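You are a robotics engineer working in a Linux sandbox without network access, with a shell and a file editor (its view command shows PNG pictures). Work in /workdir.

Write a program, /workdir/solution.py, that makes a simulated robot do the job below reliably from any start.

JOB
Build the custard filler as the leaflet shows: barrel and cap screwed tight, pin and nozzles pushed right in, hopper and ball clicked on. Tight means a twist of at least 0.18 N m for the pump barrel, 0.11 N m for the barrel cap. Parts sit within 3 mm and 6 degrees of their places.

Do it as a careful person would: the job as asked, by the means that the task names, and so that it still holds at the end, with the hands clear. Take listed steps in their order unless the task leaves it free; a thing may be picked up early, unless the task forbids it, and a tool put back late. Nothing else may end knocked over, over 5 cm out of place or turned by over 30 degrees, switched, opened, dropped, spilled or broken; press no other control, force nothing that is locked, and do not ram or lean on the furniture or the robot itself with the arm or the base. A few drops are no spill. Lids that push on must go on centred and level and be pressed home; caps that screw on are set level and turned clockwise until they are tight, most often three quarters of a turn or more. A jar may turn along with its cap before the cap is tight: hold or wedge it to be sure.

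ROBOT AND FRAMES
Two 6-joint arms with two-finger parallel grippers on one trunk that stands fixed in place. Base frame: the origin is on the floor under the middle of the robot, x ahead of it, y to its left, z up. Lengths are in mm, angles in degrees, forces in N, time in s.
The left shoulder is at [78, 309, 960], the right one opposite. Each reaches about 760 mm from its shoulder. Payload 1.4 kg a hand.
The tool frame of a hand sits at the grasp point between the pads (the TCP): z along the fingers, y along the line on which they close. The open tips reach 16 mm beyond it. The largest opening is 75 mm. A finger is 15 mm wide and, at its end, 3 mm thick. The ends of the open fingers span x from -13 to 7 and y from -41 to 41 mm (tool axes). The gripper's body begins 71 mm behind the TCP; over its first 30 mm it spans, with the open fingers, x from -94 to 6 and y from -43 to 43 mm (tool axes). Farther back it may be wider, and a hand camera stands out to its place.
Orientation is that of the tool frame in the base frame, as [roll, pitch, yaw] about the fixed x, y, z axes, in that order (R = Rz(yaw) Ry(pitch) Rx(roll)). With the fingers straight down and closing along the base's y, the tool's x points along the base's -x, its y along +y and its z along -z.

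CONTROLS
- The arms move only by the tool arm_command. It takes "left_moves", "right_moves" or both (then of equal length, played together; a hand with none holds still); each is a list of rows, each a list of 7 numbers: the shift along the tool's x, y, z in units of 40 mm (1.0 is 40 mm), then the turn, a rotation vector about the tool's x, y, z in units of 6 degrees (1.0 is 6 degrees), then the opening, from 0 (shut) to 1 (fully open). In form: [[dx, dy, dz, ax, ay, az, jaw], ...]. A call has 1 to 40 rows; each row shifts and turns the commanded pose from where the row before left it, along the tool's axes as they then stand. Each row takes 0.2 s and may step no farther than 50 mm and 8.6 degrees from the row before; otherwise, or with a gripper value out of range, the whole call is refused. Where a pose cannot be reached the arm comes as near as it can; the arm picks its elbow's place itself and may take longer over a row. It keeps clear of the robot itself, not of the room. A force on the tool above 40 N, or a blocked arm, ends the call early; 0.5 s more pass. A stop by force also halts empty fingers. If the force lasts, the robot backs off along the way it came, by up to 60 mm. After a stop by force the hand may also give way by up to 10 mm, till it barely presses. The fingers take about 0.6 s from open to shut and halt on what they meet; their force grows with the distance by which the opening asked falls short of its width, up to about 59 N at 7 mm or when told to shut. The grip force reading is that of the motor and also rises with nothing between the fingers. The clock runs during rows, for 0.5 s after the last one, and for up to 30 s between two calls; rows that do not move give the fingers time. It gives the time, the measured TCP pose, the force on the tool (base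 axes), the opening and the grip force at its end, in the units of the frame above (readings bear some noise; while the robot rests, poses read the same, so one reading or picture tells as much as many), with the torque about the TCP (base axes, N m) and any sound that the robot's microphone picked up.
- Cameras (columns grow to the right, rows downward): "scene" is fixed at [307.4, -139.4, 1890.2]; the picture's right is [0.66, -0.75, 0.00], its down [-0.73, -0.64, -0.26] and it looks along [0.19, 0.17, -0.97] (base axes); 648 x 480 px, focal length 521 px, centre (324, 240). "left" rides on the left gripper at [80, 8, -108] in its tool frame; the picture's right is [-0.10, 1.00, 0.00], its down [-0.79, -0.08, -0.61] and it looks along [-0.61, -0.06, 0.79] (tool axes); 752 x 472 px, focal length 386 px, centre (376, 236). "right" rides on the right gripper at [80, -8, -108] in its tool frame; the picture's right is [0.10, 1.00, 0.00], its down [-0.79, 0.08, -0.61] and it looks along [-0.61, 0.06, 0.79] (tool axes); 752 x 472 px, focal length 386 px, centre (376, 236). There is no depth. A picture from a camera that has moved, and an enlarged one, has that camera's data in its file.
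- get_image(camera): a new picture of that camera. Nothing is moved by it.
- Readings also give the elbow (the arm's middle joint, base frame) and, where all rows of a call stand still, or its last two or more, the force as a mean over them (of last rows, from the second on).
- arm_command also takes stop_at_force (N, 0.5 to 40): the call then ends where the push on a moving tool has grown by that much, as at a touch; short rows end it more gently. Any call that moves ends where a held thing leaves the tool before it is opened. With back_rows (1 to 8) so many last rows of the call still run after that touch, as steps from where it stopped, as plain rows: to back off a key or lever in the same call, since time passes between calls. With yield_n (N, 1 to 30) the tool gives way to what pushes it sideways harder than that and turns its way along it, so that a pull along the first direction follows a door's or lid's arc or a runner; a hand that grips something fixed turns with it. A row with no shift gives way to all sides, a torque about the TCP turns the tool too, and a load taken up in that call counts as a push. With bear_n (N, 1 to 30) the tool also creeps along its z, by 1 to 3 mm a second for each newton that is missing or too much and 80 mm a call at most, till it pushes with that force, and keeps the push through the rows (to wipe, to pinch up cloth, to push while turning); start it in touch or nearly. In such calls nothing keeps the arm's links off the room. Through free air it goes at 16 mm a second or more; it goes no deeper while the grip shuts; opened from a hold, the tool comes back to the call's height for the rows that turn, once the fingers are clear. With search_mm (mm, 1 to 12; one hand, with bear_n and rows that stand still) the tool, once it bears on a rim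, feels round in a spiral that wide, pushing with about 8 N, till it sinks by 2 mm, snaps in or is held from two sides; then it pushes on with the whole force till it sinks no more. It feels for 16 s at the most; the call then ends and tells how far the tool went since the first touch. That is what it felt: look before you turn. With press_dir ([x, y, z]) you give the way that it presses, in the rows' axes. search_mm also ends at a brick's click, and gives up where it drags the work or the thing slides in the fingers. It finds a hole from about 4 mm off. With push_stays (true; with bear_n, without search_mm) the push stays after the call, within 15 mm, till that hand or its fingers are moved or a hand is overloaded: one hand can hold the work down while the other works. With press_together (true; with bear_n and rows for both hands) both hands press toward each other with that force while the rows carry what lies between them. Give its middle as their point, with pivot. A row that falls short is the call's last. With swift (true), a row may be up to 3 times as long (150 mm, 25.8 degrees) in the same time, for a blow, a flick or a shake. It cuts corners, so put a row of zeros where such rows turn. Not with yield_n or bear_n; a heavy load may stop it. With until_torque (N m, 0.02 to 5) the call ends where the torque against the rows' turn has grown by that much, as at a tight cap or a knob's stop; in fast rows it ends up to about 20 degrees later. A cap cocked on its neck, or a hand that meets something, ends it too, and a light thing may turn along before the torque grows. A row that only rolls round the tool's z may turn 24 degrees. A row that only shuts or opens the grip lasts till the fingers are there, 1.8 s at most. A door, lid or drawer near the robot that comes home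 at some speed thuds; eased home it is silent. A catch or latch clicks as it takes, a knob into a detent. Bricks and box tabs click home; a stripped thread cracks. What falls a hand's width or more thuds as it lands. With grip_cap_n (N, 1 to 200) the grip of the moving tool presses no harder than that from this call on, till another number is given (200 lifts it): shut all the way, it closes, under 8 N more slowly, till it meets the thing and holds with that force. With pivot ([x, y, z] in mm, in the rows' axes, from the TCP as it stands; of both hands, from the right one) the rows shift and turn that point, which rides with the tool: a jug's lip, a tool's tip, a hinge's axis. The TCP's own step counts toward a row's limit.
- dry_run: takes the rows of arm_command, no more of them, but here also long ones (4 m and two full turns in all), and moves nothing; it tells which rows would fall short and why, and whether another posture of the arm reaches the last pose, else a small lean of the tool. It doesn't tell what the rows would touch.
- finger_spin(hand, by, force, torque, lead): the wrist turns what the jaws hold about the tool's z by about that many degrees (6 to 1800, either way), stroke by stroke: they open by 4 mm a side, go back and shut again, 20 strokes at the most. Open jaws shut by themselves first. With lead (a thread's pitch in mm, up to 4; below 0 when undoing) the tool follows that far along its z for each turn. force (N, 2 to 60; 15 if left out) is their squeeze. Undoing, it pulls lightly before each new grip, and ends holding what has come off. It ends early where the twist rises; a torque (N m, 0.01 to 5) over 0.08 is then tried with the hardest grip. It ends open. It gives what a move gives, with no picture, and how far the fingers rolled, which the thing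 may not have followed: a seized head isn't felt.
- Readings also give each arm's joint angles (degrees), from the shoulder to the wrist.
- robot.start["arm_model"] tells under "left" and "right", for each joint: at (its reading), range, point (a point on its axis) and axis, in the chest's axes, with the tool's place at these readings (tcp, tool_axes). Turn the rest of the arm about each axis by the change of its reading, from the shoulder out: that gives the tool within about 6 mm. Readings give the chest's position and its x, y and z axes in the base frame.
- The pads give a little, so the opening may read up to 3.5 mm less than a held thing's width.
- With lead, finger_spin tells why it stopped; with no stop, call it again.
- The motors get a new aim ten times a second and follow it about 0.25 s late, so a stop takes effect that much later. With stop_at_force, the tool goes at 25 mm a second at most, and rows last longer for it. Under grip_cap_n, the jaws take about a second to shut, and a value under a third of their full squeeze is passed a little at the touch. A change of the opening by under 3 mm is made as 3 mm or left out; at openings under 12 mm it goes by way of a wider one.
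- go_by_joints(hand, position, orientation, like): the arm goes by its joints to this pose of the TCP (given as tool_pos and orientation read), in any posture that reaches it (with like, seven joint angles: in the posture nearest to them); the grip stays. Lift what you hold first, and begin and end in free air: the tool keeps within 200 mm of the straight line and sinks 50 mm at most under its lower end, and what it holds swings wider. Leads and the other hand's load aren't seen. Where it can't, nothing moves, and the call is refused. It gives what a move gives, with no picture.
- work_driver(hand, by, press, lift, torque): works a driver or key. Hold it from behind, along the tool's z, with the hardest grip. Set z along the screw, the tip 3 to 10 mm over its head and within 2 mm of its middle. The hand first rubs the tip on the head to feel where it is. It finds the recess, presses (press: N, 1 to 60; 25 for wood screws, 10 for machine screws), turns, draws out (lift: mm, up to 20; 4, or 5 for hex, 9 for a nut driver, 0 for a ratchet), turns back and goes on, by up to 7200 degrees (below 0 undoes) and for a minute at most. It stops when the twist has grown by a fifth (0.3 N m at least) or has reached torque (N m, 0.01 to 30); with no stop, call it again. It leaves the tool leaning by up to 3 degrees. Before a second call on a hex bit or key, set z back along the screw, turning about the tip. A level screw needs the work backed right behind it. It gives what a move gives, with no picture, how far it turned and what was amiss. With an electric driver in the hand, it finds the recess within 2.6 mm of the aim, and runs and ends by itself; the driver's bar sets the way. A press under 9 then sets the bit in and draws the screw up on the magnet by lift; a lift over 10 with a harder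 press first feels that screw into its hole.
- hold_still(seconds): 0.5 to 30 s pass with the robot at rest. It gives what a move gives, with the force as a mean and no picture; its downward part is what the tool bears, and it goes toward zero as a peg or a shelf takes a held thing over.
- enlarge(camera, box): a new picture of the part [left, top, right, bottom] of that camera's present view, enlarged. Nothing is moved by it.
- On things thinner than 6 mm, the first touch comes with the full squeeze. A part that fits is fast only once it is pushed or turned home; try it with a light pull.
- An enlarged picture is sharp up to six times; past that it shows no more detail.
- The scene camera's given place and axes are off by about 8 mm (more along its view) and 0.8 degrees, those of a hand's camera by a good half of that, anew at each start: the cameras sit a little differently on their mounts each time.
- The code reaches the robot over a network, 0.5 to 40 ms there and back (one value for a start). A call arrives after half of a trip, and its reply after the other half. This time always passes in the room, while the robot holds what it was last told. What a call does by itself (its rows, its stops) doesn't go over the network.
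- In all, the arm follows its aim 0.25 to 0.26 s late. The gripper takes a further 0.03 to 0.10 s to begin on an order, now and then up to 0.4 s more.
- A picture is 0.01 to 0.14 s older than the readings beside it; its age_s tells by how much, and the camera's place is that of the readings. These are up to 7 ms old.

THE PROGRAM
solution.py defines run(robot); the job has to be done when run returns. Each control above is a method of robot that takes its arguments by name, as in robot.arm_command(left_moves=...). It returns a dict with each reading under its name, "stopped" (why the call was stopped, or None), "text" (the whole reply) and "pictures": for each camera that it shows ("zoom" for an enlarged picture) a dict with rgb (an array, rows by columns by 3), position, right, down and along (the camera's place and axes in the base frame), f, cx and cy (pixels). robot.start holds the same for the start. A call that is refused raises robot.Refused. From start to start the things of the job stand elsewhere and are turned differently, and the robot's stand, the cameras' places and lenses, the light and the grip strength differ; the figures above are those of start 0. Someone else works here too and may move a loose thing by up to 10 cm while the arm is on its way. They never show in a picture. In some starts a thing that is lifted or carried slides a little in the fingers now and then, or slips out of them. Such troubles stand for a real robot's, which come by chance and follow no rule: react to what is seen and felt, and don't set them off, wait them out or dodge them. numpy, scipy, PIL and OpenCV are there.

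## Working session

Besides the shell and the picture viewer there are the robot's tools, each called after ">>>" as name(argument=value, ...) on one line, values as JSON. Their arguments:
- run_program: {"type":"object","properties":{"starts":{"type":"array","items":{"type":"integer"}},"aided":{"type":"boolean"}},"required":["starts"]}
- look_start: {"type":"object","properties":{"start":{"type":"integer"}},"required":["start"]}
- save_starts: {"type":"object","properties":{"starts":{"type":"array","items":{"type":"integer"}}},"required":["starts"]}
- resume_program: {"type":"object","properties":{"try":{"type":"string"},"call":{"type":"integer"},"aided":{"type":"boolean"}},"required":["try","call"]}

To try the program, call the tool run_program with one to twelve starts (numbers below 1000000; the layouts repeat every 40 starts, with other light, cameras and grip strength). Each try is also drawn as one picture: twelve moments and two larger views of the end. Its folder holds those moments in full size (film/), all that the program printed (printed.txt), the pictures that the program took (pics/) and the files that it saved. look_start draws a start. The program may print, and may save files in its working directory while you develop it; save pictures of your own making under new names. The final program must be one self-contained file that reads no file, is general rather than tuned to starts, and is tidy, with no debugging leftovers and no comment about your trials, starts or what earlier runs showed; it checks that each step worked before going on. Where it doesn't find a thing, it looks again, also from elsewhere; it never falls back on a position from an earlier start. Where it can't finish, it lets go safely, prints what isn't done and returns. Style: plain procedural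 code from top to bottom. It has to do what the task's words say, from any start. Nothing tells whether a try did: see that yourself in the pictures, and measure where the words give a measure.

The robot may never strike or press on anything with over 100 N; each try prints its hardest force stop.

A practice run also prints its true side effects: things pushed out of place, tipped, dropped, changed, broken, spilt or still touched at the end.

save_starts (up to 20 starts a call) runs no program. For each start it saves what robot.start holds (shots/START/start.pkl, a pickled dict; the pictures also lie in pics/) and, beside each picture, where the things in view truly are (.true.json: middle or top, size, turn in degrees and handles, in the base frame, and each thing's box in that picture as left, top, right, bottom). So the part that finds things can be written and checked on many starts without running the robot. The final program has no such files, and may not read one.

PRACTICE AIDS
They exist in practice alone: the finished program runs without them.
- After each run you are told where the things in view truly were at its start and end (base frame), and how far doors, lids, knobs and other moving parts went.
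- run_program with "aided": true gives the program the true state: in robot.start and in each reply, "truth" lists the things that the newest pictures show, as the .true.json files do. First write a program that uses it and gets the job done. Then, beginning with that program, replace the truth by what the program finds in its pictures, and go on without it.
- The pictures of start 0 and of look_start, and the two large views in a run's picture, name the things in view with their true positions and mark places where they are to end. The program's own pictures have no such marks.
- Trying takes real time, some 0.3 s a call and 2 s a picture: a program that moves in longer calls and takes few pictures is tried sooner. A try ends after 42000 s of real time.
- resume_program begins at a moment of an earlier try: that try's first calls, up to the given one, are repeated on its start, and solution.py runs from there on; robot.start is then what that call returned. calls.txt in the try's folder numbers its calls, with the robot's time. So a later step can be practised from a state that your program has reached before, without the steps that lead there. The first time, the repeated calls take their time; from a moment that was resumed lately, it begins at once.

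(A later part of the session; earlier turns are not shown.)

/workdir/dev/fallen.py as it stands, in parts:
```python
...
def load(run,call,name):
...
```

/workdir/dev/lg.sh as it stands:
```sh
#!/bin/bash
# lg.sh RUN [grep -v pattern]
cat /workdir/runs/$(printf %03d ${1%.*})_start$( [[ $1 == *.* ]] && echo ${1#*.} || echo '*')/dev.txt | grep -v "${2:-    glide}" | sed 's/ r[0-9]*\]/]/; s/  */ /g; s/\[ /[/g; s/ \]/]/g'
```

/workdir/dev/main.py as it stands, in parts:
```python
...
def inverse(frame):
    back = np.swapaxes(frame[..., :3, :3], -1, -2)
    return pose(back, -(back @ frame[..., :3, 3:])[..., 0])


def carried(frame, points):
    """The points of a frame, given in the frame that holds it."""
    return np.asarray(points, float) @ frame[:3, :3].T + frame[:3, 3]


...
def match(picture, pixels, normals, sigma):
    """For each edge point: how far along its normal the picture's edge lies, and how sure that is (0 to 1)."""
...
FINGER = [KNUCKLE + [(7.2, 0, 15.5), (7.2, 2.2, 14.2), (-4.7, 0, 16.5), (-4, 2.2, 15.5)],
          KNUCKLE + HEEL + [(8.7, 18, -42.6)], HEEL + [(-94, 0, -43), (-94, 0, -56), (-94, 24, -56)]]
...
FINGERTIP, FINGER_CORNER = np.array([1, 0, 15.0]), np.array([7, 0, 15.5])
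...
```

```bash
cd /workdir/dev; ./lg.sh 68.57 zzz | sed -n '/STATE ready/,/grasp ring/p' | cut -c1-230; python3 - <<'EOF'
import pickle,numpy as np
for s in (57,44):
  L=pickle.load(open('/workdir/runs/068_start%d/log.pkl'%s,'rb'))
  for n,name,k,r in L:
    if 90<=n<=104 and name=='arm_command': print(n,len(k.get('right_moves',[])),r['right_tool_pos'],r['right_orientation'],r['right_force'],r['right_finger_gap'])
EOF
./lg.sh 68.44 | sed -n '/STATE handle/,$p' | grep -v "  fit\| fit " | cut -c1-200 | head -120
```

```text
[83 136s] STATE ready
[88 165s] fit body [87] q 0.72 d [-0.2 1.3 1.4 0.5 -1.1 0.5]
[88 165s] fit body [87, 88] q 0.71 d [0.7 0.2 0.8 -0. -0.1 0.1]
[88 165s] look handle 
[92 168s] fit body [91] q 0.72 d [-1. -0.8 -0. -0.2 0.4 -0.1]
[92 168s] fit body [91, 92] q 0.72 d [-0.2 0.2 0.2 -0.1 -0.1 -0.]
[92 168s] look handle 
[93 170s] glide [0. 0.9 8.4 -8.8 -0.7 -0.2] err [0. 0.16 -0.07 0.15 -0.18 0.27] aim-read [0.05 0.5 0.39 -0.41 -0.58 -0.18] 
[96 175s] glide [0. -0.5 -4. 4.5 0. 0.] err [-0.01 -0.93 -2.95 3.18 -0.44 -0.29] aim-read [-0.16 -1.77 -3.75 3.78 -0.58 -0.28] 
[97 179s] glide [4.8 -3.5 1.7 -7.7 5.7 21.4] err [1.14 -1.08 -0.68 -3.59 -2.21 11.1] aim-read [1.39 -1.93 -0.22 -4.16 -1.59 11.56] 
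[98 183s] glide [5. -0.1 -1.5 -6. 1.1 18.6] err [2.22 -0.27 -0.71 -7.17 -5.6 10.35] aim-read [2.47 -0.44 -1.51 -7.73 -4.98 10.82] 
[99 184s] room [38.8 18.5 6.8 3.1 -5.3 7.9] [62.7 19.2 0. 0. 0. 3.5]
[99 184s] TRUTH body [371.0, -324.0, 855.0] -139.0 0 []
[101 187s] glide [0. -0.4 -8.7 9.1 0. 0.] err [0.06 0.1 0.23 0.02 -0. 0.01] aim-read [0.09 0.44 -0.57 0.62 0.1 0.02] 
[104 188s] fit body [103] q 0.43 d [-8.2 -16.6 6.1 1.1 3.4 4.4]
[104 188s] fit body [103, 104] q 0.33 d [-0.2 -0.1 -0.2 0.2 0.5 -0.1]
[104 188s] fit body [103] q 0.43 d [-8.2 -16.6 6.1 1.1 3.4 4.4]
[104 188s] fit body [103, 104] q 0.33 d [-0.2 -0.1 -0.2 0.2 0.5 -0.1]
[104 188s] fit body [103] q 0.60 d [-32.1 -12. 3.7 -0. -0.1 8.]
[104 188s] fit body [103, 104] q 0.67 d [-3.2 -0.7 2.1 0. -0.8 -0.1]
[104 188s] look handle 
[104 188s] room [31.5 4.8 5.3 -0. -0.9 11.3]
[104 188s] TRUTH body [371.0, -324.0, 855.0] -139.0 0 []
[104 188s] grasp ring 1 right tilt 30 3.3 True
93 7 [408.3, -360.8, 951.8] [179.3, 30.1, -136.0] [0.2, 1.1, 1.6] 51.9
94 1 [407.6, -360.5, 952.2] [179.2, 30.0, -136.1] [1.6, -1.3, 1.1] 51.9
95 1 [407.1, -360.6, 952.1] [178.7, 30.0, -136.9] [-1.8, 0.7, -0.6] 32.1
96 7 [406.2, -361.4, 953.6] [178.2, 29.1, -137.4] [-2.2, 4.5, -15.8] 32.1
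97 17 [406.4, -357.1, 954.5] [-178.3, 25.4, -143.5] [0.3, -10.6, 0.6] 34.2
98 16 [401.3, -354.2, 955.1] [-177.3, 20.8, -150.0] [-5.6, -12.8, 1.0] 35.7
99 7 [399.3, -357.9, 954.6] [-176.8, 20.3, -147.8] [1.1, -3.3, 1.6] 34.8
100 1 [398.7, -356.3, 954.3] [-177.5, 20.4, -149.7] [-1.6, -0.4, 0.2] 51.9
101 5 [398.8, -357.0, 996.2] [-177.3, 20.6, -149.7] [-0.8, 1.0, -1.5] 51.9
92 7 [425.1, -365.0, 957.7] [-178.2, 33.8, -136.2] [-0.5, -1.7, 0.4] 51.9
93 1 [425.1, -366.6, 958.3] [-178.1, 33.8, -136.3] [0.3, 0.1, -0.8] 51.9
94 1 [425.3, -365.8, 958.4] [-177.9, 33.9, -135.8] [0.9, -1.6, 0.3] 32.1
95 6 [424.9, -366.9, 959.9] [-178.4, 33.3, -135.6] [1.2, 0.5, -16.0] 32.1
96 18 [420.3, -361.5, 959.6] [-177.3, 27.5, -146.0] [-2.5, -8.3, -5.3] 34.6
97 14 [421.4, -359.0, 957.7] [-177.3, 23.7, -149.4] [-9.2, -11.6, -0.6] 35.7
98 7 [420.1, -361.5, 957.4] [-176.7, 23.4, -146.4] [0.4, -3.1, 0.5] 34.7
99 1 [420.0, -360.0, 957.7] [-177.6, 23.6, -149.2] [0.9, -0.8, -0.7] 51.7
100 5 [420.7, -360.1, 998.8] [-177.4, 23.9, -149.1] [-0.7, 0.4, -1.8] 51.7
104 1 [420.9, -360.0, 998.9] [-177.4, 23.9, -149.1] [-1.5, -0.4, -0.7] 23.7
[909 1098s] STATE handle
[909 1098s] grasp pin right tilt 22 1.95 True
[919 1111s] pick miss [0.3 0.7 -0.3 -0.1 0.2 0.2]
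[921 1113s] gap 16.7 for 17.5 [0.1 -0.1 -0.3 0.1 0.2 -0.1]
[924 1116s] pinch pin [0.1 0.5 -0.5]
[928 1124s] look pin [-2.200e+00 -1.063e+02 2.540e+01 3.000e-01 1.700e+00 1.000e-01] verr [1.2 -1.1 0.4]
[934 1129s] look pin [-1.6 -51.1 1.4 -0.2 0.3 -0.4] verr [0.2 -0.6 0.4]
[939 1133s] look pin [-0.6 -51.9 0.4 -0. -0.1 0.] verr [0.4 -0.8 0.4]
[940 1135s] dip 0.0 [0.8 -37.9 -0.5 -0.8 -0.1 0.4]
[943 1136s] look pin [1.2 -38.6 -0.1 -0.6 -0.1 0.3] verr [1.2 -1. 0.7]
[944 1138s] RESYNC [1.2 -1.2 0.2 3.5 -1.9 0.3]
[950 1142s] look pin [0.3 -52.1 -1.5 -1.2 -0.1 -0.1] verr [0.5 -0.4 0.2]
[951 1145s] dip 0.0 [0.3 -37.2 -0.1 -0.5 -0.2 0.3]
[954 1146s] look pin [-0. -37.8 0.1 -0.5 -0.2 0.4] verr [0.7 -0.9 0.]
[954 1146s] STATE entered pin
[955 1148s] RESYNC [0. -0. 0. 0. -0. 0.]
[959 1160s] holding 9.761768369298036 [5.1 -0.4 3.2 -0.1 -0.4 0.2] [0. -0.3 16.4]
[960 1165s] rock [-0.9 -37. 0.5 -0.5 0. 0.4]
[963 1166s] look pin [0.1 -37.7 0.3 -0.5 -0.2 0.4] verr [0.8 -0.8 0.1]
[963 1166s] PUSH 4 [0.1 -37.7 0.3 -0.5 -0.2 0.4] [-2.35 2.53 0.26] 26.0
[963 1166s] TRUTH body [386.0, -329.0, 855.0] -140.0 0 [('pivot pin', [-1, -40, 194], 1, 89)]
[964 1171s] rock [-0.2 -36.8 0.4 -0.3 -0.2 0.5]
[967 1172s] look pin [-0. -38. 0.4 -0.4 -0.3 0.5] verr [-0.1 -0.4 0.3]
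[967 1172s] PUSH 8 [-0. -38. 0.4 -0.4 -0.3 0.5] [-5.34 5.17 -0.4] 49.0
[967 1172s] TRUTH body [387.0, -329.0, 855.0] -140.0 0 [('pivot pin', [0, -40, 194], 1, 89)]
[968 1177s] rock [-0.1 -36.3 0.9 -0. -0.2 0.3]
[971 1178s] look pin [-0.1 -37.7 0.6 -0.1 -0.4 0.3] verr [-0.8 -0.9 0.6]
[971 1178s] PUSH 12 [-0.1 -37.7 0.6 -0.1 -0.4 0.3] [-6.32 8.27 1.01] 71.0
[971 1178s] TRUTH body [387.0, -329.0, 855.0] -140.0 0 [('pivot pin', [1, -39, 194], 1, 89)]
[972 1183s] rock [-1.1 -26.2 0.1 1.9 0. -0.6]
[975 1184s] look pin [-0.7 -26.8 -0.1 1.6 -0. -0.6] verr [-0.9 -0.7 0.2]
[975 1184s] PUSH 16 [-0.7 -26.8 -0.1 1.6 -0. -0.6] [-8.71 8.89 -2.76] 85.0
[975 1184s] TRUTH body [387.0, -329.0, 855.0] -140.0 0 [('pivot pin', [0, -29, 194], -1, 90)]
[976 1189s] rock [-0.8 -13.1 -0.7 3.1 -0.5 -0.4]
[979 1190s] look pin [-0.4 -13.5 -0.9 2.8 -0.6 -0.] verr [0.2 1.4 -0.3]
[979 1190s] PUSH 20 [-0.4 -13.5 -0.9 2.8 -0.6 -0.] [-11.76 12.85 -4.01] 106.0
[979 1190s] TRUTH body [387.0, -330.0, 855.0] -140.0 0 [('pivot pin', [-1, -18, 194], -2, 92)]
[991 1210s] look pin 
[997 1215s] look pin 
[999 1218s] pick miss [0.8 -0.2 1.1 0.1 -0.1 -0.]
[1001 1220s] gap 16.4 for 17.5 [0.4 -0. 0.8 0.1 -0.2 -0.]
[1005 1232s] holding 9.718244655805515 [5.4 -1.9 3.8 0.3 -0.2 0.4] [-0.3 -1. 16.3]
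[1006 1237s] rock [-0.1 -16. -0.2 -0. -0.3 0.2]
[1009 1238s] look pin [-0.4 -15. -2. 5.6 -0.4 0.2] verr [0.2 -0.1 0.2]
[1009 1238s] PUSH 4 [-0.4 -15. -2. 5.6 -0.4 0.2] [-4.23 3.5 -0.11] 22.0
[1009 1238s] TRUTH body [387.0, -330.0, 855.0] -140.0 0 [('pivot pin', [-1, -18, 193], -4, 95)]
[1010 1243s] rock [0.3 -12.5 1.1 0.7 -0.6 0.3]
[1013 1244s] look pin [-0.3 -13.4 0.2 1. -0.5 0.1] verr [0.4 0. 0.4]
[1013 1244s] PUSH 8 [-0.3 -13.4 0.2 1. -0.5 0.1] [-4.77 6.5 -0.12] 42.0
[1013 1244s] TRUTH body [387.0, -330.0, 855.0] -140.0 0 [('pivot pin', [-1, -16, 194], 0, 90)]
[1014 1249s] rock [-0.5 -11. 0.4 0.7 -0.4 0.2]
[1017 1250s] look pin [-0.2 -11.9 -0. 0.6 -0.5 0.2] verr [-0.2 0.8 0.1]
[1017 1250s] PUSH 12 [-0.2 -11.9 -0. 0.6 -0.5 0.2] [-9.17 9.4 -1.56] 66.0
[1017 1250s] TRUTH body [387.0, -330.0, 855.0] -140.0 0 [('pivot pin', [0, -15, 194], 0, 89)]
[1018 1255s] rock [-1.3 -2.5 0.1 1.7 -0.1 -0.5]
[1021 1256s] look pin [-0.2 -2. -0.2 1.1 -0.2 -0.4] verr [0.1 1.5 0.]
[1021 1256s] PUSH 16 [-0.2 -2. -0.2 1.1 -0.2 -0.4] [-8.47 9.67 -2.33] 82.0
[1021 1256s] TRUTH body [387.0, -330.0, 855.0] -140.0 0 [('pivot pin', [0, -6, 194], -1, 90)]
[1022 1261s] rock [0.1 2.9 -0.2 1.2 -0.6 0.]
[1025 1262s] look pin [-0.2 1.1 -0.4 1.2 -0.8 0.3] verr [0.3 0.3 -0.1]
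[1025 1262s] PUSH 20 [-0.2 1.1 -0.4 1.2 -0.8 0.3] [-11.59 15.49 -1.19] 108.0
[1025 1262s] TRUTH body [387.0, -330.0, 855.0] -140.0 0 [('pivot pin', [-1, -2, 194], 0, 90)]
[1026 1267s] rock [-0.7 12.8 2.4 2.3 -0.3 0.]
[1029 1268s] look pin [-0.3 3.4 1.9 1.4 -0.6 0.4] verr [-0.2 -1. 4.3]
[1029 1268s] PUSH 24 [-0.3 3.4 1.9 1.4 -0.6 0.4] [-13.75 14.96 -2.35] 122.0
[1029 1268s] TRUTH body [391.0, -335.0, 859.0] -140.0 3 [('pivot pin', [0, 2, 192], 2, 87)]
[1030 1273s] rock [-1.3 43.8 11.4 8.2 0.6 -2.8]
[1033 1274s] look pin [-0.5 46.8 15.8 -11.5 0.9 -3.7] verr [0.5 25.1 26.2]
[1033 1274s] PUSH 28 [-0.5 46.8 15.8 -11.5 0.9 -3.7] [-10.28 12.1 -5.] 115.0
[1033 1274s] TRUTH body [406.0, -353.0, 871.0] -140.0 15 [('pivot pin', [0, 19, 181], 6, 75)]
[1034 1279s] rock [1.8 96.3 22.5 10.3 3.7 -7.2]
[1037 1280s] look pin [-15.8 103.2 30.3 8.9 3.3 -6.6] verr [-14. 66. 62.3]
[1037 1280s] PUSH 32 [-15.8 103.2 30.3 8.9 3.3 -6.6] [-8.25 11.89 -8.17] 119.0
[1037 1280s] TRUTH body [425.0, -375.0, 880.0] -140.0 28 [('pivot pin', [0, 34, 164], 11, 59)]
[1038 1286s] rock [-15.7 126.1 23. 5. 6. -0.8]
[1041 1286s] TROUBLE the pin has left the fingers 
[1041 1286s] STATE trouble
[1048 1304s] RESYNC [-1.9 -0.3 -2.1 -7.5 5.1 -1.5]
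[1053 1309s] look pin [1.7 -79.2 37.5 4.8 2.3 -4.6] verr [2.3 -51.3 31.6]
[1053 1309s] RESYNC [1.5 -1.7 -0.1 4.2 -3. 2.3]
[1055 1312s] RESYNC [1.9 -0.9 1. 5.7 -7.2 0.1]
[1061 1316s] look pin [0.8 -5.5 22.9 6.6 4.3 -4.] verr [1.5 -1.7 24.4]
[1061 1316s] RESYNC [0.8 -0. 1. 5.5 -6.2 -0.6]
[1067 1322s] look pin [0.4 -36.5 18.3 5.5 1.9 -2.8] verr [3.2 -0.9 20.5]
[1067 1322s] RESYNC [0.4 0.1 0.7 1. -5. -0.5]
[1073 1326s] look pin [-3. -54.3 0.6 -0.2 0.4 0.] verr [4.3 -0.5 18.5]
[1078 1330s] look pin [1.1 -53.6 0.7 -0.4 0.2 0.2] verr [4.7 -1.7 18.6]
[1079 1332s] dip 0.0 [2.2 -42.2 -7.6 -2. -1.6 1.3]
[1080 1337s] rock [2.1 -42.1 -5.4 -0.9 -0.7 0.1]
[1083 1338s] look pin [-1.9 -41.8 -23.5 -4. -0.4 -4.1] verr [1.5 0.9 -0.4]
[1089 1343s] look pin [1.1 -50.9 -0.1 -0.1 0.1 -0.] verr [1.3 1.9 -0.1]
[1090 1346s] dip 0.0 [1.3 -35.8 -2.6 -0.3 -1. 0.7]
[1093 1347s] look pin [1.4 -35.2 -1.9 -0.6 -1. 0.7] verr [1.3 2.8 -1.1]
[1093 1347s] STATE entered pin
[1097 1361s] holding 7.738725616716704 [6. 0.2 6.7 -0.7 -0.4 0.9] [1.4 -1. 21.3]
[1098 1366s] rock [1.9 -33.8 -2.6 -0.4 -0.8 -0.1]
[1101 1366s] look pin [1.2 -34. -2.6 -0.7 -0.9 -0.1] verr [1.3 4. -0.8]
[1101 1366s] PUSH 4 [1.2 -34. -2.6 -0.7 -0.9 -0.1] [-3.03 1.87 -0.47] 15.0
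[1101 1366s] TRUTH body [363.0, -311.0, 855.0] -132.0 0 [('pivot pin', [0, -41, 192], 0, 93)]
[1102 1371s] rock [0.9 -33.4 -2.2 -0.4 -0.8 0.1]
[1105 1372s] look pin [1.2 -34.1 -2.8 -0.4 -0.9 0.2] verr [1.3 3.8 -0.9]
[1105 1372s] PUSH 8 [1.2 -34.1 -2.8 -0.4 -0.9 0.2] [-4.61 5.41 -0.2] 28.0
[1105 1372s] TRUTH body [363.0, -311.0, 855.0] -132.0 0 [('pivot pin', [0, -41, 192], 0, 93)]
[1106 1377s] rock [1.1 -33.5 -2.8 -0.2 -1. 0.2]
[1109 1378s] look pin [1.2 -34. -3. -0.2 -1. 0.3] verr [1.2 2.5 -1.1]
[1109 1378s] PUSH 12 [1.2 -34. -3. -0.2 -1. 0.3] [-8.02 8.73 -0.76] 41.0
[1109 1378s] TRUTH body [363.0, -311.0, 855.0] -132.0 0 [('pivot pin', [0, -39, 192], 0, 93)]
[1110 1383s] rock [1.3 -30.7 -2.4 0.3 -0.6 -0.4]
[1113 1384s] look pin [1.5 -30.7 -2.3 0.2 -0.6 -0.4] verr [1.5 2.9 -1.3]
[1113 1384s] PUSH 16 [1.5 -30.7 -2.3 0.2 -0.6 -0.4] [-9.07 7.04 -2.46] 52.0
[1113 1384s] TRUTH body [363.0, -311.0, 855.0] -132.0 0 [('pivot pin', [0, -36, 193], -1, 93)]
[1114 1389s] rock [0.7 -19.8 4.3 2.4 0.3 -1.6]
[1117 1390s] look pin [0.8 -20.7 4.2 1.6 0.2 -1.6] verr [1.1 2.3 3.6]
[1117 1390s] PUSH 20 [0.8 -20.7 4.2 1.6 0.2 -1.6] [-8.6 7.47 -2.6] 56.0
[1117 1390s] TRUTH body [363.0, -311.0, 855.0] -132.0 0 [('pivot pin', [0, -26, 195], 2, 86)]
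[1118 1395s] rock [1.2 -11.9 5.7 2.5 -0.3 -1.4]
[1121 1396s] look pin [0.5 -13.6 5.1 2.5 -0.3 -1.4] verr [-0.2 3.1 4.6]
[1121 1396s] PUSH 24 [0.5 -13.6 5.1 2.5 -0.3 -1.4] [-11.18 11.62 -2.91] 68.0
[1121 1396s] TRUTH body [364.0, -311.0, 855.0] -132.0 0 [('pivot pin', [1, -19, 195], 3, 84)]
[1122 1401s] rock [0.6 -3.3 5.5 2.9 0.3 -2.]
```

```bash
cd /workdir/dev; ./lg.sh 68.44 | sed -n '/^\[1121 /,$p' | grep -v " fit [a-z]* " | cut -c1-200 | head -70; python3 - <<'EOF'
import pickle,numpy as np
L=pickle.load(open('/workdir/runs/068_start44/log.pkl','rb'))
for n,name,k,r in L:
    if 1262<=n<=1272 and name=='arm_command': print(n,list(k),len(k.get('right_moves',[])),r['right_tool_pos'],r['right_orientation'],r['right_force'],r['right_joint angles'],r['right_elbow'],r['stopped'])
EOF
```

```text
[1121 1396s] look pin [0.5 -13.6 5.1 2.5 -0.3 -1.4] verr [-0.2 3.1 4.6]
[1121 1396s] PUSH 24 [0.5 -13.6 5.1 2.5 -0.3 -1.4] [-11.18 11.62 -2.91] 68.0
[1121 1396s] TRUTH body [364.0, -311.0, 855.0] -132.0 0 [('pivot pin', [1, -19, 195], 3, 84)]
[1122 1401s] rock [0.6 -3.3 5.5 2.9 0.3 -2.]
[1125 1402s] look pin [0.7 -8.2 4.2 2.8 0.2 -2.] verr [-0.2 1.5 4.9]
[1125 1402s] PUSH 28 [0.7 -8.2 4.2 2.8 0.2 -2.] [-13.74 13.56 -5.45] 81.0
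[1125 1402s] TRUTH body [366.0, -313.0, 857.0] -132.0 1 [('pivot pin', [1, -12, 194], 2, 84)]
[1126 1407s] rock [0.2 6.6 3.9 3.3 0.5 -2.5]
[1129 1408s] look pin [0.8 3.5 3.1 3.2 0.5 -2.6] verr [1.5 1. 5.8]
[1129 1408s] PUSH 32 [0.8 3.5 3.1 3.2 0.5 -2.6] [-12.93 14.76 -8.17] 96.0
[1129 1408s] TRUTH body [367.0, -315.0, 858.0] -132.0 2 [('pivot pin', [0, 0, 192], 2, 85)]
[1130 1413s] rock [0.5 25.2 8. 4.4 1.8 -3.9]
[1133 1414s] look pin [1.3 7.8 27.5 5.5 1.8 -4.7] verr [1.3 -3.9 35.8]
[1133 1414s] PUSH 36 [1.3 7.8 27.5 5.5 1.8 -4.7] [-11.02 13.65 -10.42] 108.0
[1133 1414s] TRUTH body [376.0, -323.0, 865.0] -132.0 8 [('pivot pin', [1, 9, 187], 5, 79)]
[1134 1419s] rock [1.1 42.8 29.8 8.4 3.9 -5.9]
[1137 1420s] look pin [1.8 26.9 27.2 -0.7 3.4 -5.7] verr [2. 1.8 44.]
[1137 1420s] PUSH 36 [1.8 26.9 27.2 -0.7 3.4 -5.7] [-10.37 12.88 -5.94] 90.0
[1137 1420s] TRUTH body [391.0, -337.0, 874.0] -132.0 18 [('pivot pin', [1, 22, 177], 8, 70)]
[1138 1425s] rock [0.7 55. 29. 6.7 4.6 -4.6]
[1141 1426s] TROUBLE the pin has left the fingers 
[1141 1426s] STATE trouble
[1148 1443s] RESYNC [-1.4 -0.4 -1.9 -5.9 3.3 -0.1]
[1150 1447s] STOPPED stopped in row 12 (right hand): the held thing left the tool; the commanded pose is now the measured one
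[1150 1447s] TROUBLE the right arm stopped in row 12 (right hand): the held thing left the tool; the commanded pose is now the measured one 
[1150 1447s] STATE trouble
[1160 1456s] search ('pin',) 0.20 [-126.7 13.2 7.3 -5.8 -3.3 54.1]
[1164 1460s] search ('pin',) 0.29 [-8.900e+01 1.465e+02 1.390e+01 -1.000e-01 6.500e+00 -1.606e+02]
[1168 1465s] search ('pin',) 0.08 [-149.1 56.3 9.5 -8.2 -1.9 21.5]
[1172 1470s] search ('pin',) 0.11 [-261.5 127.6 6.8 -2.4 -8.2 154.7]
[1176 1473s] search ('pin',) 0.40 [-385.7 -60.7 20. 0. 0. -15.]
[1180 1478s] search ('pin',) 0.14 [-325.2 126.6 -3.2 -8.3 3.6 -51.2]
[1184 1483s] search ('pin',) 0.25 [-1.12e+02 8.40e+01 2.18e+01 5.00e-01 -1.00e-01 -4.43e+01]
[1188 1487s] search ('pin',) 0.40 [-139.4 -28.1 20. 0. 0. -30.]
[1192 1493s] search ('pin',) 0.31 [-131.9 -9.1 9.4 -1.6 12.9 -167.7]
[1196 1498s] search ('pin',) 0.11 [-138.2 -235.8 8.2 1.8 -0.3 -18.1]
[1196 1498s] search ('pin',) 0.00 None
[1200 1504s] search ('pin',) 0.00 [-122.5 -21. 7.8 -8.2 7.7 -75.7]
[1204 1510s] search ('pin',) 0.35 [-117.6 87.2 10.9 -22.9 -7.2 40.8]
[1208 1516s] search ('pin',) 0.40 [-379.9 -169. 20. 0. 0. 0.]
[1212 1521s] search ('pin',) 0.37 [-6.660e+01 -2.291e+02 9.200e+00 -7.500e+00 -1.000e-01 1.500e+00]
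[1216 1527s] search ('pin',) 0.40 [-399.9 -157. 20. 0. 0. 0.]
[1216 1527s] search ('pin',) 0.00 None
[1216 1527s] search ('pin',) 0.00 None
[1220 1533s] search ('pin',) 0.35 [-1.528e+02 -2.913e+02 1.570e+01 -4.600e+00 -2.000e-01 3.500e+00]
[1224 1538s] search ('pin',) 0.30 [72.3 65.9 8. -8.5 6.4 -68.7]
[1228 1546s] search ('pin',) 0.17 [-284.8 105.3 7.6 -2.4 -19.9 170.1]
[1228 1546s] search ('pin',) 0.00 None
[1232 1554s] search ('pin',) 0.00 [112.1 -6.6 18. 0.3 0.4 114.2]
[1236 1561s] search ('pin',) 0.43 [-3.937e+02 -1.390e+02 9.300e+00 -8.800e+00 -2.000e-01 1.410e+01]
[1240 1567s] search ('pin',) 0.40 [-391.9 -229. 8. 0. 0. 0.]
[1244 1571s] search ('pin',) 0.33 [-3.876e+02 -2.795e+02 9.100e+00 -1.300e+00 1.000e-01 -9.600e+00]
[1248 1578s] search ('pin',) 0.40 [-353.7 63.3 20. 0. 0. -15.]
[1252 1583s] search ('pin',) 0.38 [-61.8 138.6 7. 2.4 4.1 123.9]
[1256 1589s] search ('pin',) 0.32 [-3.070e+01 -2.834e+02 1.680e+01 -6.600e+00 -2.000e-01 5.700e+00]
[1260 1596s] search ('pin',) 0.40 [-321.7 47.3 20. 0. 0. -15.]
[1264 1601s] search ('pin',) 0.40 [-146.3 0.7 20. 0. 0. 165.]
[1268 1607s] search ('pin',) 0.27 [-139.2 -23.8 5.9 0.8 -0.2 -45.9]
[1268 1607s] search ('pin',) 0.00 None
[1268 1607s] RESYNC [5.6 3.5 0.6 -15.8 -21.4 1.4]
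[1270 1615s] STOPPED stopped in row 24 (right hand): the force on the tool passed its limit at 50 N (the readings are from after the stop); the commanded pose is now the measured one
[1270 1615s] TROUBLE the right arm stopped in row 24 (right hand): the force on the tool passed its limit at 50 N (the readings are from after the stop); the commanded pose is now the measured one 
[1270 1615s] STATE trouble
[1273 1618s] TROUBLE the pin is not to be found 
[1273 1618s] STATE trouble
[1276 1620s] TROUBLE the pin is not to be found 
[1276 1620s] STATE trouble
1265 ['right_moves'] 16 [392.8, -316.3, 884.7] [-153.9, 38.5, 162.7] [-15.0, -20.7, 19.5] [13.4, 9.0, 0.0, 123.8, 27.2, 131.6, 32.3] [119.8, -285.9, 1221.0] None
1270 ['right_moves'] 26 [340.4, -322.6, 905.5] [-167.9, 18.7, -148.5] [-4.6, -0.7, 1.8] [0.4, -7.4, 0.0, 129.5, 35.7, 91.0, -29.3] [46.0, -300.1, 1222.1] stopped in row 24 (right hand): the force on the tool passed its limit at 50 N (the readings are from after the stop); the commanded pose is now the measured one
1271 ['right_moves'] 1 [340.7, -322.4, 905.6] [-168.0, 18.8, -148.5] [-5.2, -2.3, 1.3] [0.4, -7.4, 0.0, 129.5, 35.7, 90.9, -29.3] [46.0, -300.1, 1222.1] None
```

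```bash
cd /workdir/dev; ./lg.sh 68.46 | sed -n '/STATE tray/,/STATE nozzle 2/p' | grep -v " fit [a-z]* \|TRUTH" | cut -c1-170 | head -120; ./lg.sh 68.57 | sed -n '/STATE ball/,$p' | grep -v " fit [a-z]* \|TRUTH" | cut -c1-170 | head -60
```

```text
[1137 1336s] STATE tray
[1137 1336s] grasp nozzle 1 right tilt 46 3.26 True
[1147 1349s] pick miss [0.6 0. 1.2 -0.1 0.2 0.]
[1149 1350s] gap 18.5 for 19.8 [-0.9 0. 1.3 -0. -0. 0.]
[1152 1353s] pinch nozzle 1 [0.2 1.3 -0.7]
[1156 1358s] look nozzle 1 [-2.7 -85. 24.3 1.2 0.7 0.7] verr [0. 0.5 -0.5]
[1162 1363s] look nozzle 1 [-1.5 -32.7 6.9 -7.9 0.6 0.3] verr [0.2 -0.1 -0.9]
[1167 1367s] look nozzle 1 [-2.2 -33. 3.3 -8.3 0.2 0.2] verr [0.4 -0.3 -0.4]
[1172 1371s] look nozzle 1 [-1.5 -32.3 3.9 -8. 0.4 0.1] verr [0.1 -0.7 -0.8]
[1173 1373s] dip 0.0 [-0.2 -19.6 3. -8.7 -0.4 0.4]
[1174 1374s] wipe [-0.6 -19.5 3.7 -8.7 0. 0.]
[1175 1377s] straight [-0.2 -18.8 0.7 -1.1 -0.7 0.7]
[1178 1378s] look nozzle 1 [-0. -19.4 -0.2 -1.1 -1. 0.6] verr [-0.5 0.1 -0.2]
[1178 1378s] STATE entered nozzle 1
[1182 1390s] holding 7.120632329170483 [13. -2.9 3.8 0.4 1.3 -0.5] [-5.9 3.2 28.2]
[1183 1394s] rock [-0.2 -17.7 -0.4 -0.3 -0.4 0.2]
[1186 1395s] look nozzle 1 [-0.2 -18.4 -0.2 -0.3 -0.4 0.4] verr [0.2 0.1 -0.5]
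[1186 1395s] PUSH 4 [-0.2 -18.4 -0.2 -0.3 -0.4 0.4] [-3.2 0.32 0.93] 24.0
[1187 1400s] rock [-0.2 -15.3 0.4 0.1 0. 0.1]
[1190 1401s] look nozzle 1 [-0.2 -16.4 0.1 -0.2 -0. 0.3] verr [0.2 0.1 -0.3]
[1190 1401s] PUSH 8 [-0.2 -16.4 0.1 -0.2 -0. 0.3] [-6.9 -0.48 -0.97] 48.0
[1191 1406s] rock [0. -8.2 0.6 0.8 0.9 -0.4]
[1194 1407s] look nozzle 1 [-0.3 -8.7 0. 0.6 0.9 -0.3] verr [-0.2 -0.2 -0.6]
[1194 1407s] PUSH 12 [-0.3 -8.7 0. 0.6 0.9 -0.3] [-8.92 -0.68 -1.75] 70.0
[1195 1412s] rock [0.3 -0.9 0.5 1.2 1. -0.5]
[1198 1413s] look nozzle 1 [-0.2 -2.1 -0.1 1. 0.9 -0.2] verr [-0.3 -0.5 -0.8]
[1198 1413s] PUSH 16 [-0.2 -2.1 -0.1 1. 0.9 -0.2] [-14.46 -0.69 -1.48] 97.0
[1199 1418s] rock [0.5 -0.5 0.4 0.3 0.2 -0.4]
[1202 1419s] look nozzle 1 [-0.3 -2.4 0. 0.1 0.3 -0.] verr [-0.2 0.1 -0.4]
[1202 1419s] PUSH 20 [-0.3 -2.4 0. 0.1 0.3 -0.] [-21.09 -1.47 -0.28] 127.0
[1212 1434s] look nozzle 1 
[1212 1434s] SEATED nozzle 1 0.63 [-0.2 -3.8 -0. -0.2 -0. -0.2] verr [-0.2 -1.3 -0.4]
[1217 1438s] look nozzle 1 
[1217 1438s] SEATED nozzle 1 0.56 [0.3 -3.3 0.1 -1.2 0. 0.4] verr [0.5 -0.8 0.1]
[1217 1438s] TROUBLE the nozzle 1 does not sit right 
[1217 1438s] STATE trouble
[1225 1446s] look nozzle 1 
[1231 1451s] look nozzle 1 
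[1233 1454s] pick miss [0.7 1.3 -1.9 -0.1 -0.1 -0.3]
[1235 1456s] gap 18.7 for 19.8 [0.2 1.3 -1.8 -0.1 -0.2 -0.3]
[1235 1456s] STATE entered nozzle 1
[1239 1467s] holding 5.697556357620776 [11.2 -4.7 2.6 0.7 1.5 -0.9] [-2.4 0.6 30.]
[1240 1472s] rock [-0.4 -2.1 0.3 0.1 -0.3 0.2]
[1243 1473s] look nozzle 1 [-0.4 -2.8 -0. 0. -0.3 -0.7] verr [-0.6 -0.2 -0.4]
[1243 1473s] PUSH 4 [-0.4 -2.8 -0. 0. -0.3 -0.7] [-4.51 -0.37 1.06] 21.0
[1244 1478s] rock [0.4 -0.7 0.4 0.2 -0.6 -0.2]
[1247 1479s] look nozzle 1 [0.1 -1.4 -0.1 0.1 -0.6 0.1] verr [0.2 -0.9 -0.6]
[1247 1479s] PUSH 8 [0.1 -1.4 -0.1 0.1 -0.6 0.1] [-7.57 0.02 0.43] 43.0
[1248 1484s] rock [0.7 1.3 0.5 0.4 -0.2 -0.2]
[1251 1485s] look nozzle 1 [-0.1 0.1 0.1 0. -0.3 0.] verr [-0.1 -0.4 -0.3]
[1251 1485s] PUSH 12 [-0.1 0.1 0.1 0. -0.3 0.] [-11.61 -0.34 0.43] 66.0
[1252 1490s] rock [0. 1.1 0.4 0.1 -0.1 -0.1]
[1255 1491s] look nozzle 1 [-0.1 -0.1 0.1 0. -0.2 -0.] verr [-0.1 -0.6 -0.3]
[1255 1491s] PUSH 16 [-0.1 -0.1 0.1 0. -0.2 -0.] [-18.28 -1.94 0.7] 91.0
[1265 1505s] look nozzle 1 
[1265 1505s] SEATED nozzle 1 0.61 [-0.3 -0.5 0. -0.1 -0. -0.1] verr [-0.3 -2. -0.3]
[1265 1505s] STATE nozzle 1
[1265 1505s] grasp nozzle 2 right tilt 46 3.15 True
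[1275 1517s] pick miss [-2.6 -0.1 0.9 0.2 -0.5 0.2]
[1277 1519s] gap 18.2 for 19.8 [-2.8 -0.1 0.8 0.2 -0.6 0.2]
[1280 1521s] pinch nozzle 2 [0.2 3. 1.1]
[1284 1525s] look nozzle 2 [-0.8 -91. 23.1 -0.4 -0.5 -0.2] verr [-0.3 -1.6 0.8]
[1290 1530s] look nozzle 2 [-2.4 -32.4 1.6 -8.4 0.5 0.3] verr [0.3 -0.9 0.]
[1295 1534s] look nozzle 2 [-0.7 -32.9 4.1 -8.2 0.3 -0.1] verr [-0.2 -1.3 0.4]
[1296 1537s] dip 0.0 [0.5 -19.8 2.9 -8.7 -0.5 0.5]
[1297 1538s] wipe [0.2 -19.8 3.9 -8.6 -0.1 0.1]
[1298 1540s] straight [0.1 -19.4 0.2 -0.9 -1.1 0.5]
[1301 1541s] look nozzle 2 [0.3 -20.2 -0.1 -0.7 -1.3 0.5] verr [-0.3 -1.8 -0.2]
[1301 1541s] STATE entered nozzle 2
[1305 1554s] holding 7.031007592540741 [6.7 -0.3 6.3 -0.1 0.4 0.1] [1.2 0. 23.2]
[1306 1559s] rock [0.5 -17.5 0.5 0.3 -0.7 0.1]
[1309 1560s] look nozzle 2 [0.4 -18.5 -0.3 0.2 -0.5 0.4] verr [-0.1 -2. 0.2]
[1309 1560s] PUSH 4 [0.4 -18.5 -0.3 0.2 -0.5 0.4] [-4.11 0. 1.57] 25.0
[1310 1565s] rock [0.7 -15.1 0.3 0.4 -0. 0.]
[1313 1566s] look nozzle 2 [0.3 -16.4 -0.1 0. -0. 0.3] verr [0.7 -2. -0.5]
[1313 1566s] PUSH 8 [0.3 -16.4 -0.1 0. -0. 0.3] [-7.06 -0.81 -0.95] 52.0
[1314 1571s] rock [-0. -9.4 0.7 0.9 0.7 -0.3]
[1317 1572s] look nozzle 2 [0.1 -9.7 0.3 0.8 0.5 -0.3] verr [0.2 -0.3 0.6]
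[1317 1572s] PUSH 12 [0.1 -9.7 0.3 0.8 0.5 -0.3] [-7.75 0.76 -3.69] 77.0
[1329 1590s] look nozzle 2 
[1335 1595s] look nozzle 2 
[1337 1598s] pick miss [1.4 -0.2 1.4 0.2 0.2 -0.3]
[1339 1600s] gap 18.5 for 19.8 [0.2 0.3 1.5 0.1 -0. -0.1]
[1343 1610s] holding 3.0299802256511543 [3.5 7.2 6.2 -1.5 0.7 0.1] [-1.2 0.2 30.4]
[1344 1615s] rock [0. -10.5 -0.1 -0. -0.1 -0.]
[1347 1616s] look nozzle 2 [0.3 -10.9 -0.3 0.8 -0. 0.1] verr [0.5 -2.5 0.]
[1347 1616s] PUSH 4 [0.3 -10.9 -0.3 0.8 -0. 0.1] [-6.13 -2.06 1.49] 21.0
[1348 1621s] rock [0.9 -8.6 0.5 0.2 -0.3 -0.1]
[1351 1622s] look nozzle 2 [0.2 -9.7 0.2 -0.1 -0.4 -0.] verr [0.4 -2.3 -0.2]
[1351 1622s] PUSH 8 [0.2 -9.7 0.2 -0.1 -0.4 -0.] [-8.53 -1.5 0.03] 45.0
[1352 1627s] rock [0.3 -2.7 1. 1. 0.5 -0.4]
[1355 1628s] look nozzle 2 [0.3 -3.1 0.2 0.4 0.4 -0.3] verr [0.2 -1.8 -0.3]
[1355 1628s] PUSH 12 [0.3 -3.1 0.2 0.4 0.4 -0.3] [-8.55 -0.6 0.14] 66.0
[1356 1633s] rock [0.7 -0.8 0.4 0.3 0.2 -0.3]
[1359 1634s] look nozzle 2 [1. -2.8 0.9 0.3 0.2 -0.9] verr [0.7 -3.4 0.4]
[1359 1634s] PUSH 16 [1. -2.8 0.9 0.3 0.2 -0.9] [-17.36 -1.46 0.35] 94.0
[1369 1648s] look nozzle 2 
[1369 1648s] SEATED nozzle 2 0.6 [0.2 -2.6 0.1 -0.6 -0. -0.4] verr [0.1 -3.2 -0.1]
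[1369 1648s] STATE nozzle 2
[1093 1377s] STATE ball
[1093 1377s] grasp tray right tilt 26 3.02 True
[1103 1389s] pick miss [-8. 0.1 -0.4 0.1 -1. 0.]
[1105 1392s] gap 2.1 for 2.4 [-10.3 1. -0.9 0.1 -1.2 0.]
[1108 1394s] pinch tray [0. 10.1 3.1]
[1113 1400s] grasp tray right tilt 26 3.09 True
[1123 1409s] pick miss [-5.7 1.9 0.1 -0.1 -0.8 0.]
[1125 1411s] gap 2.1 for 2.4 [-6.7 2. -0.3 -0.1 -0.9 0.]
[1128 1414s] pinch tray [-0.1 6.4 1.8]
[1133 1419s] grasp tray right tilt 26 3.09 True
[1143 1428s] pick miss [-1.3 0.3 -1.5 0.1 -0.1 -0.]
[1145 1431s] gap 2.1 for 2.4 [-2.5 0.2 -2.2 0.4 -0.3 -0.2]
[1148 1433s] pinch tray [-0.1 2.9 0.5]
[1152 1449s] look tray [-3.1 -21.3 32.9 -0.5 -1. 0.5] verr [-0.3 -0.2 -1.1]
[1158 1454s] look tray [2.9 2.5 18.3 4.8 -4.9 0.1] verr [0.3 0.5 -0.6]
[1158 1454s] trim [-6. -0.38] 6.6
[1159 1456s] trim [1.61 -0.37] 6.8
[1160 1458s] trim [2.04 -0.37] 6.8
[1161 1459s] trim [-1.1 -0.08] 6.4
[1162 1460s] trim [1.16 -0.01] 6.4
[1163 1462s] trim [-0.38 0.06] 6.6
[1164 1463s] dip 0.0 [6.5 -0.2 6.1 3.7 -6.4 0.1]
[1165 1465s] wipe [-1.6 -1.1 7.1 5.5 -5.6 -0.1]
[1166 1467s] straight [-1.8 -1.2 0. 0.7 -0.4 -0.]
[1169 1468s] look tray [-1.6 -1.3 -0.1 0.4 -0.6 -0.3] verr [-0.1 -0.3 -1.1]
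[1169 1468s] STATE entered tray
[1171 1468s] look tray [-0.6 -3.8 1.3 -0.3 -0.8 -0.6] verr [0.9 -2.7 0.3]
[1171 1468s] centre [0.6 3.8 -1.3]
[1175 1471s] look tray [-0.5 -0.3 1.1 -0.7 -1. -0.3] verr [1.1 -1.9 0.1]
[1175 1471s] centre [0.5 0.3 -1.1]
[1181 1476s] look tray 
[1181 1476s] SEATED tray 0.78 [0.5 0.8 -0.3 -0.2 0.2 0.5] verr [2.3 -0.9 -0.4]
[1181 1476s] STATE tray
[1181 1476s] grasp nozzle 1 right tilt 2 0.12 False
[1191 1496s] pick miss [-0.6 0.5 -0.3 0.1 -0. -0.2]
[1193 1498s] gap 18.6 for 19.8 [-0.7 -0.5 -0.3 0.8 0. 1.1]
[1196 1500s] pinch nozzle 1 [-0. 1.2 -1.1]
[1201 1507s] grasp nozzle 1 right tilt 34 0.36 True
[1211 1523s] pick miss [-7.7 12.7 1.6 -3.5 -2. 0.9]
[1213 1524s] gap 0.0 for 19.8 [-14.6 13. 1.2 -3.9 -3.2 0.9]
[1216 1528s] grasp nozzle 1 right tilt 34 0.36 True
[1220 1535s] grasp nozzle 1 right tilt 34 0.36 True
[1230 1550s] pick miss [-2.9 3.2 -4.3 -0.5 -0.1 1.]
[1232 1556s] gap 24.9 for 19.8 [-2.5 6.6 -5.9 -1. 0.2 2.7]
[1235 1559s] grasp nozzle 1 right tilt 34 0.36 True
[1245 1573s] pick miss [-3.4 3.6 -3.6 -0.7 -0.4 1.1]
[1247 1579s] gap 23.7 for 19.8 [-6.2 4.3 -5.1 -0.8 -0.9 2.1]
[1250 1582s] grasp nozzle 1 right tilt 34 0.36 True
[1260 1598s] pick miss [-7.1 8.3 -2.5 -1.6 -1.3 0.7]
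[1262 1599s] gap 18.6 for 19.8 [-13.5 3.3 -3.6 -0.8 -1.9 -0.5]
[1265 1602s] pinch nozzle 1 [0. 2.5 6.3]
[1269 1612s] look nozzle 1 [-2.7 -44.6 0.7 1.4 0.3 -0.3] verr [-0.3 -0.9 -0.2]
[1275 1617s] look nozzle 1 [-2. -33.1 3.9 -8.4 0.9 0.1] verr [-0.7 -1.4 -0.8]
[1280 1621s] look nozzle 1 [-1.2 -33.9 3.7 -8.3 0.2 0.1] verr [-0.6 -1.5 -1.]
[1281 1624s] dip 0.0 [0.1 -19.1 3. -8.9 -0.3 0.4]
[1282 1625s] wipe [-0.1 -19.4 3.5 -8.8 0.1 -0.2]
[1283 1628s] straight [1.3 -18.6 0.5 -1.3 -0.3 0.6]
[1286 1628s] look nozzle 1 [0.3 -19. -0.2 -1.1 -0.4 0.8] verr [-0.8 -1.1 -1.2]
[1286 1628s] STATE entered nozzle 1
[1286 1628s] TROUBLE there is no room for the left hand on the body 
```

```bash
cd /workdir/dev; cat > t36.py <<'EOF'
import sys,glob,pickle,re,numpy as np, main as m
from main import *
np.set_printoptions(suppress=True,linewidth=200,precision=1)
for d in sorted(glob.glob('/workdir/runs/06[3-9]_start*')+glob.glob('/workdir/runs/07*_start*')):
    if len(sys.argv)>1 and int(d.split('/')[-1][:3])<int(sys.argv[1]): continue
    try: F=pickle.load(open(d+'/fits.pkl','rb')); txt=open(d+'/dev.txt').read().split('\n')
    except Exception: continue
    w,a=pickle.load(open(sorted(glob.glob(d+'/state_*.pkl'))[0],'rb'))
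    last={}
    for f in F:
        if f[1] in('nozzle','pin') and f[0][-1].get('n'): last[f[0][-1]['n'],f[1]]=f
    for i,l in enumerate(txt):
        r=re.match(r'\[(\d+) .*look (nozzle|pin)( \d)? \[(.*?)\] verr \[(.*)\]',l)
        if r and 'PUSH' in txt[i+1] and not any('PUSH' in x for x in txt[i+3:i+12]):
            f=last.get((int(r[1]),r[2])); 
            if f is None: continue
            pic=f[0][-1]; tool=pic['hand'][0]['frame']; rel=inverse(f[7])@tool
            pts=carried(rel,np.array(FINGER[0])); mis=np.array(r[4].split(),float); ve=np.array(r[5].split(),float)
            print(d[14:],r[1],r[2],r[3] or '',txt[i+1].split('PUSH')[1][:4],'meas',mis[1],'true %.1f'%(mis[1]-ve[1]),'tip',carried(rel,FINGERTIP),'front %.1f'%pts[:,1].max(),'tilt',round(np.degrees(np.arcsin(rel[1,2]))))
EOF
python3 t36.py
```

```text
Traceback (most recent call last):
  File "/workdir/dev/t36.py", line 8, in <module>
    w,a=pickle.load(open(sorted(glob.glob(d+'/state_*.pkl'))[0],'rb'))
                         ~~~~~~~~~~~~~~~~~~~~~~~~~~~~~~~~~~~^^^
IndexError: list index out of range
```

```bash
cd /workdir/dev; sed -i "/state_\*.pkl/d" t36.py; python3 t36.py
```

```text
(no output)
```

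```bash
cd /workdir/dev; sed -i "s/and 'PUSH' in txt\[i+1\] and not any('PUSH' in x for x in txt\[i+3:i+12\])/and 'PUSH' in txt[i+1] and not any('PUSH' in x for x in txt[i+3:i+14])/; s/look (nozzle|pin)( \\\\d)? \\\\\[/look (nozzle|pin)( \\\\d)? +\\\\[/; s/\\\\\] verr/\\\\] +verr/" t36.py; grep -n "re.match" t36.py; python3 t36.py
```

```text
12:        r=re.match(r'\[(\d+) .*look (nozzle|pin)( \d)? +\[(.*?)\] +verr \[(.*)\]',l)
065_start15 953 pin   16  meas -5.6 true -7.3 tip [ 0.2 -1.2 -0. ] front 7.8 tilt 36
065_start16 1008 pin   20  meas 2.6 true -0.3 tip [  1.2 -15.6   1.2] front -10.9 tilt 51
065_start16 1322 nozzle  1  27  meas -0.1 true 0.7 tip [ 0.2 -8.  -2.5] front -3.0 tilt 46
065_start16 1527 nozzle  2  24  meas 0.1 true 1.5 tip [  0.1 -10.2  -2.1] front -5.1 tilt 45
065_start18 1062 pin   16  meas -8.3 true -9.3 tip [0.2 1.2 0.3] front 10.1 tilt 36
066_start55 1170 pin   16  meas -8.9 true -10.3 tip [1.3 1.7 2.2] front 7.0 tilt 43
066_start55 1212 pin   16  meas 1.1 true -0.4 tip [ -0.8 -12.5  -2.4] front -0.5 tilt 31
066_start55 1385 nozzle  1  24  meas 0.4 true 1.6 tip [ 0.2 -7.6 -2.7] front -2.6 tilt 47
066_start55 1458 nozzle  2  27  meas -1.8 true -1.0 tip [ 0.2 -6.1 -1.2] front -1.2 tilt 49
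066_start58 883 pin   16  meas -10.2 true -11.2 tip [0.1 1.1 0.3] front 11.6 tilt 34
066_start58 925 pin   16  meas 0.5 true -1.2 tip [ -0.7 -14.1  -1.9] front -1.4 tilt 30
066_start58 1259 nozzle  1  20  meas -1.0 true 0.5 tip [ 0.1 -8.2 -2. ] front -3.3 tilt 49
066_start58 1338 nozzle  2  24  meas -0.6 true 0.6 tip [-0.4 -9.5 -3.2] front -4.4 tilt 46
068_start41 901 pin   20  meas -10.6 true -10.3 tip [-0.9  2.6 -1.1] front 12.4 tilt 35
068_start41 947 pin   20  meas 0.7 true -0.3 tip [ -1.9 -15.6  -3.5] front -4.1 tilt 32
068_start41 1127 nozzle  1  20  meas 0.2 true 0.6 tip [ 0.2 -7.6 -1.1] front -2.6 tilt 47
068_start41 1196 nozzle  2  24  meas -0.6 true 1.5 tip [-0.2 -7.7 -2.2] front -2.8 tilt 48
068_start44 979 pin   20  meas -13.5 true -14.9 tip [-0.   2.2 -1.9] front 19.7 tilt 23
068_start44 1033 pin   28  meas 46.8 true 21.7 tip [  0.1 -11.9  -2.4] front -7.2 tilt 51
068_start44 1037 pin   32  meas 103.2 true 37.2 tip [ -0.3 -25.9  -2.5] front -21.2 tilt 53
068_start44 1137 pin   36  meas 26.9 true 25.1 tip [  0.2 -24.1  -0.2] front -20.1 tilt 63
068_start46 975 pin   20  meas -12.2 true -14.2 tip [-0.6  0.3 -1.4] front 7.0 tilt 39
068_start46 1025 pin   24  meas 1.5 true -0.3 tip [ -1.9 -13.   -3.6] front -1.4 tilt 32
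068_start46 1202 nozzle  1  20  meas -2.4 true -2.5 tip [ 0.3 -7.2 -3. ] front -2.2 tilt 46
068_start46 1255 nozzle  1  16  meas -0.1 true 0.5 tip [  0.3 -12.6  -3.1] front -8.0 tilt 55
068_start46 1317 nozzle  2  12  meas -9.7 true -9.4 tip [ 0.1 -4.6 -1.4] front 0.4 tilt 47
068_start46 1359 nozzle  2  16  meas -2.8 true 0.6 tip [ -0.3 -11.1  -5.2] front -6.5 tilt 54
068_start57 970 pin   20  meas -11.6 true -12.7 tip [-0.2  2.3 -1.6] front 14.1 tilt 32
068_start57 1016 pin   20  meas -0.4 true 0.0 tip [  0.1 -16.2  -3.1] front -4.5 tilt 32
```

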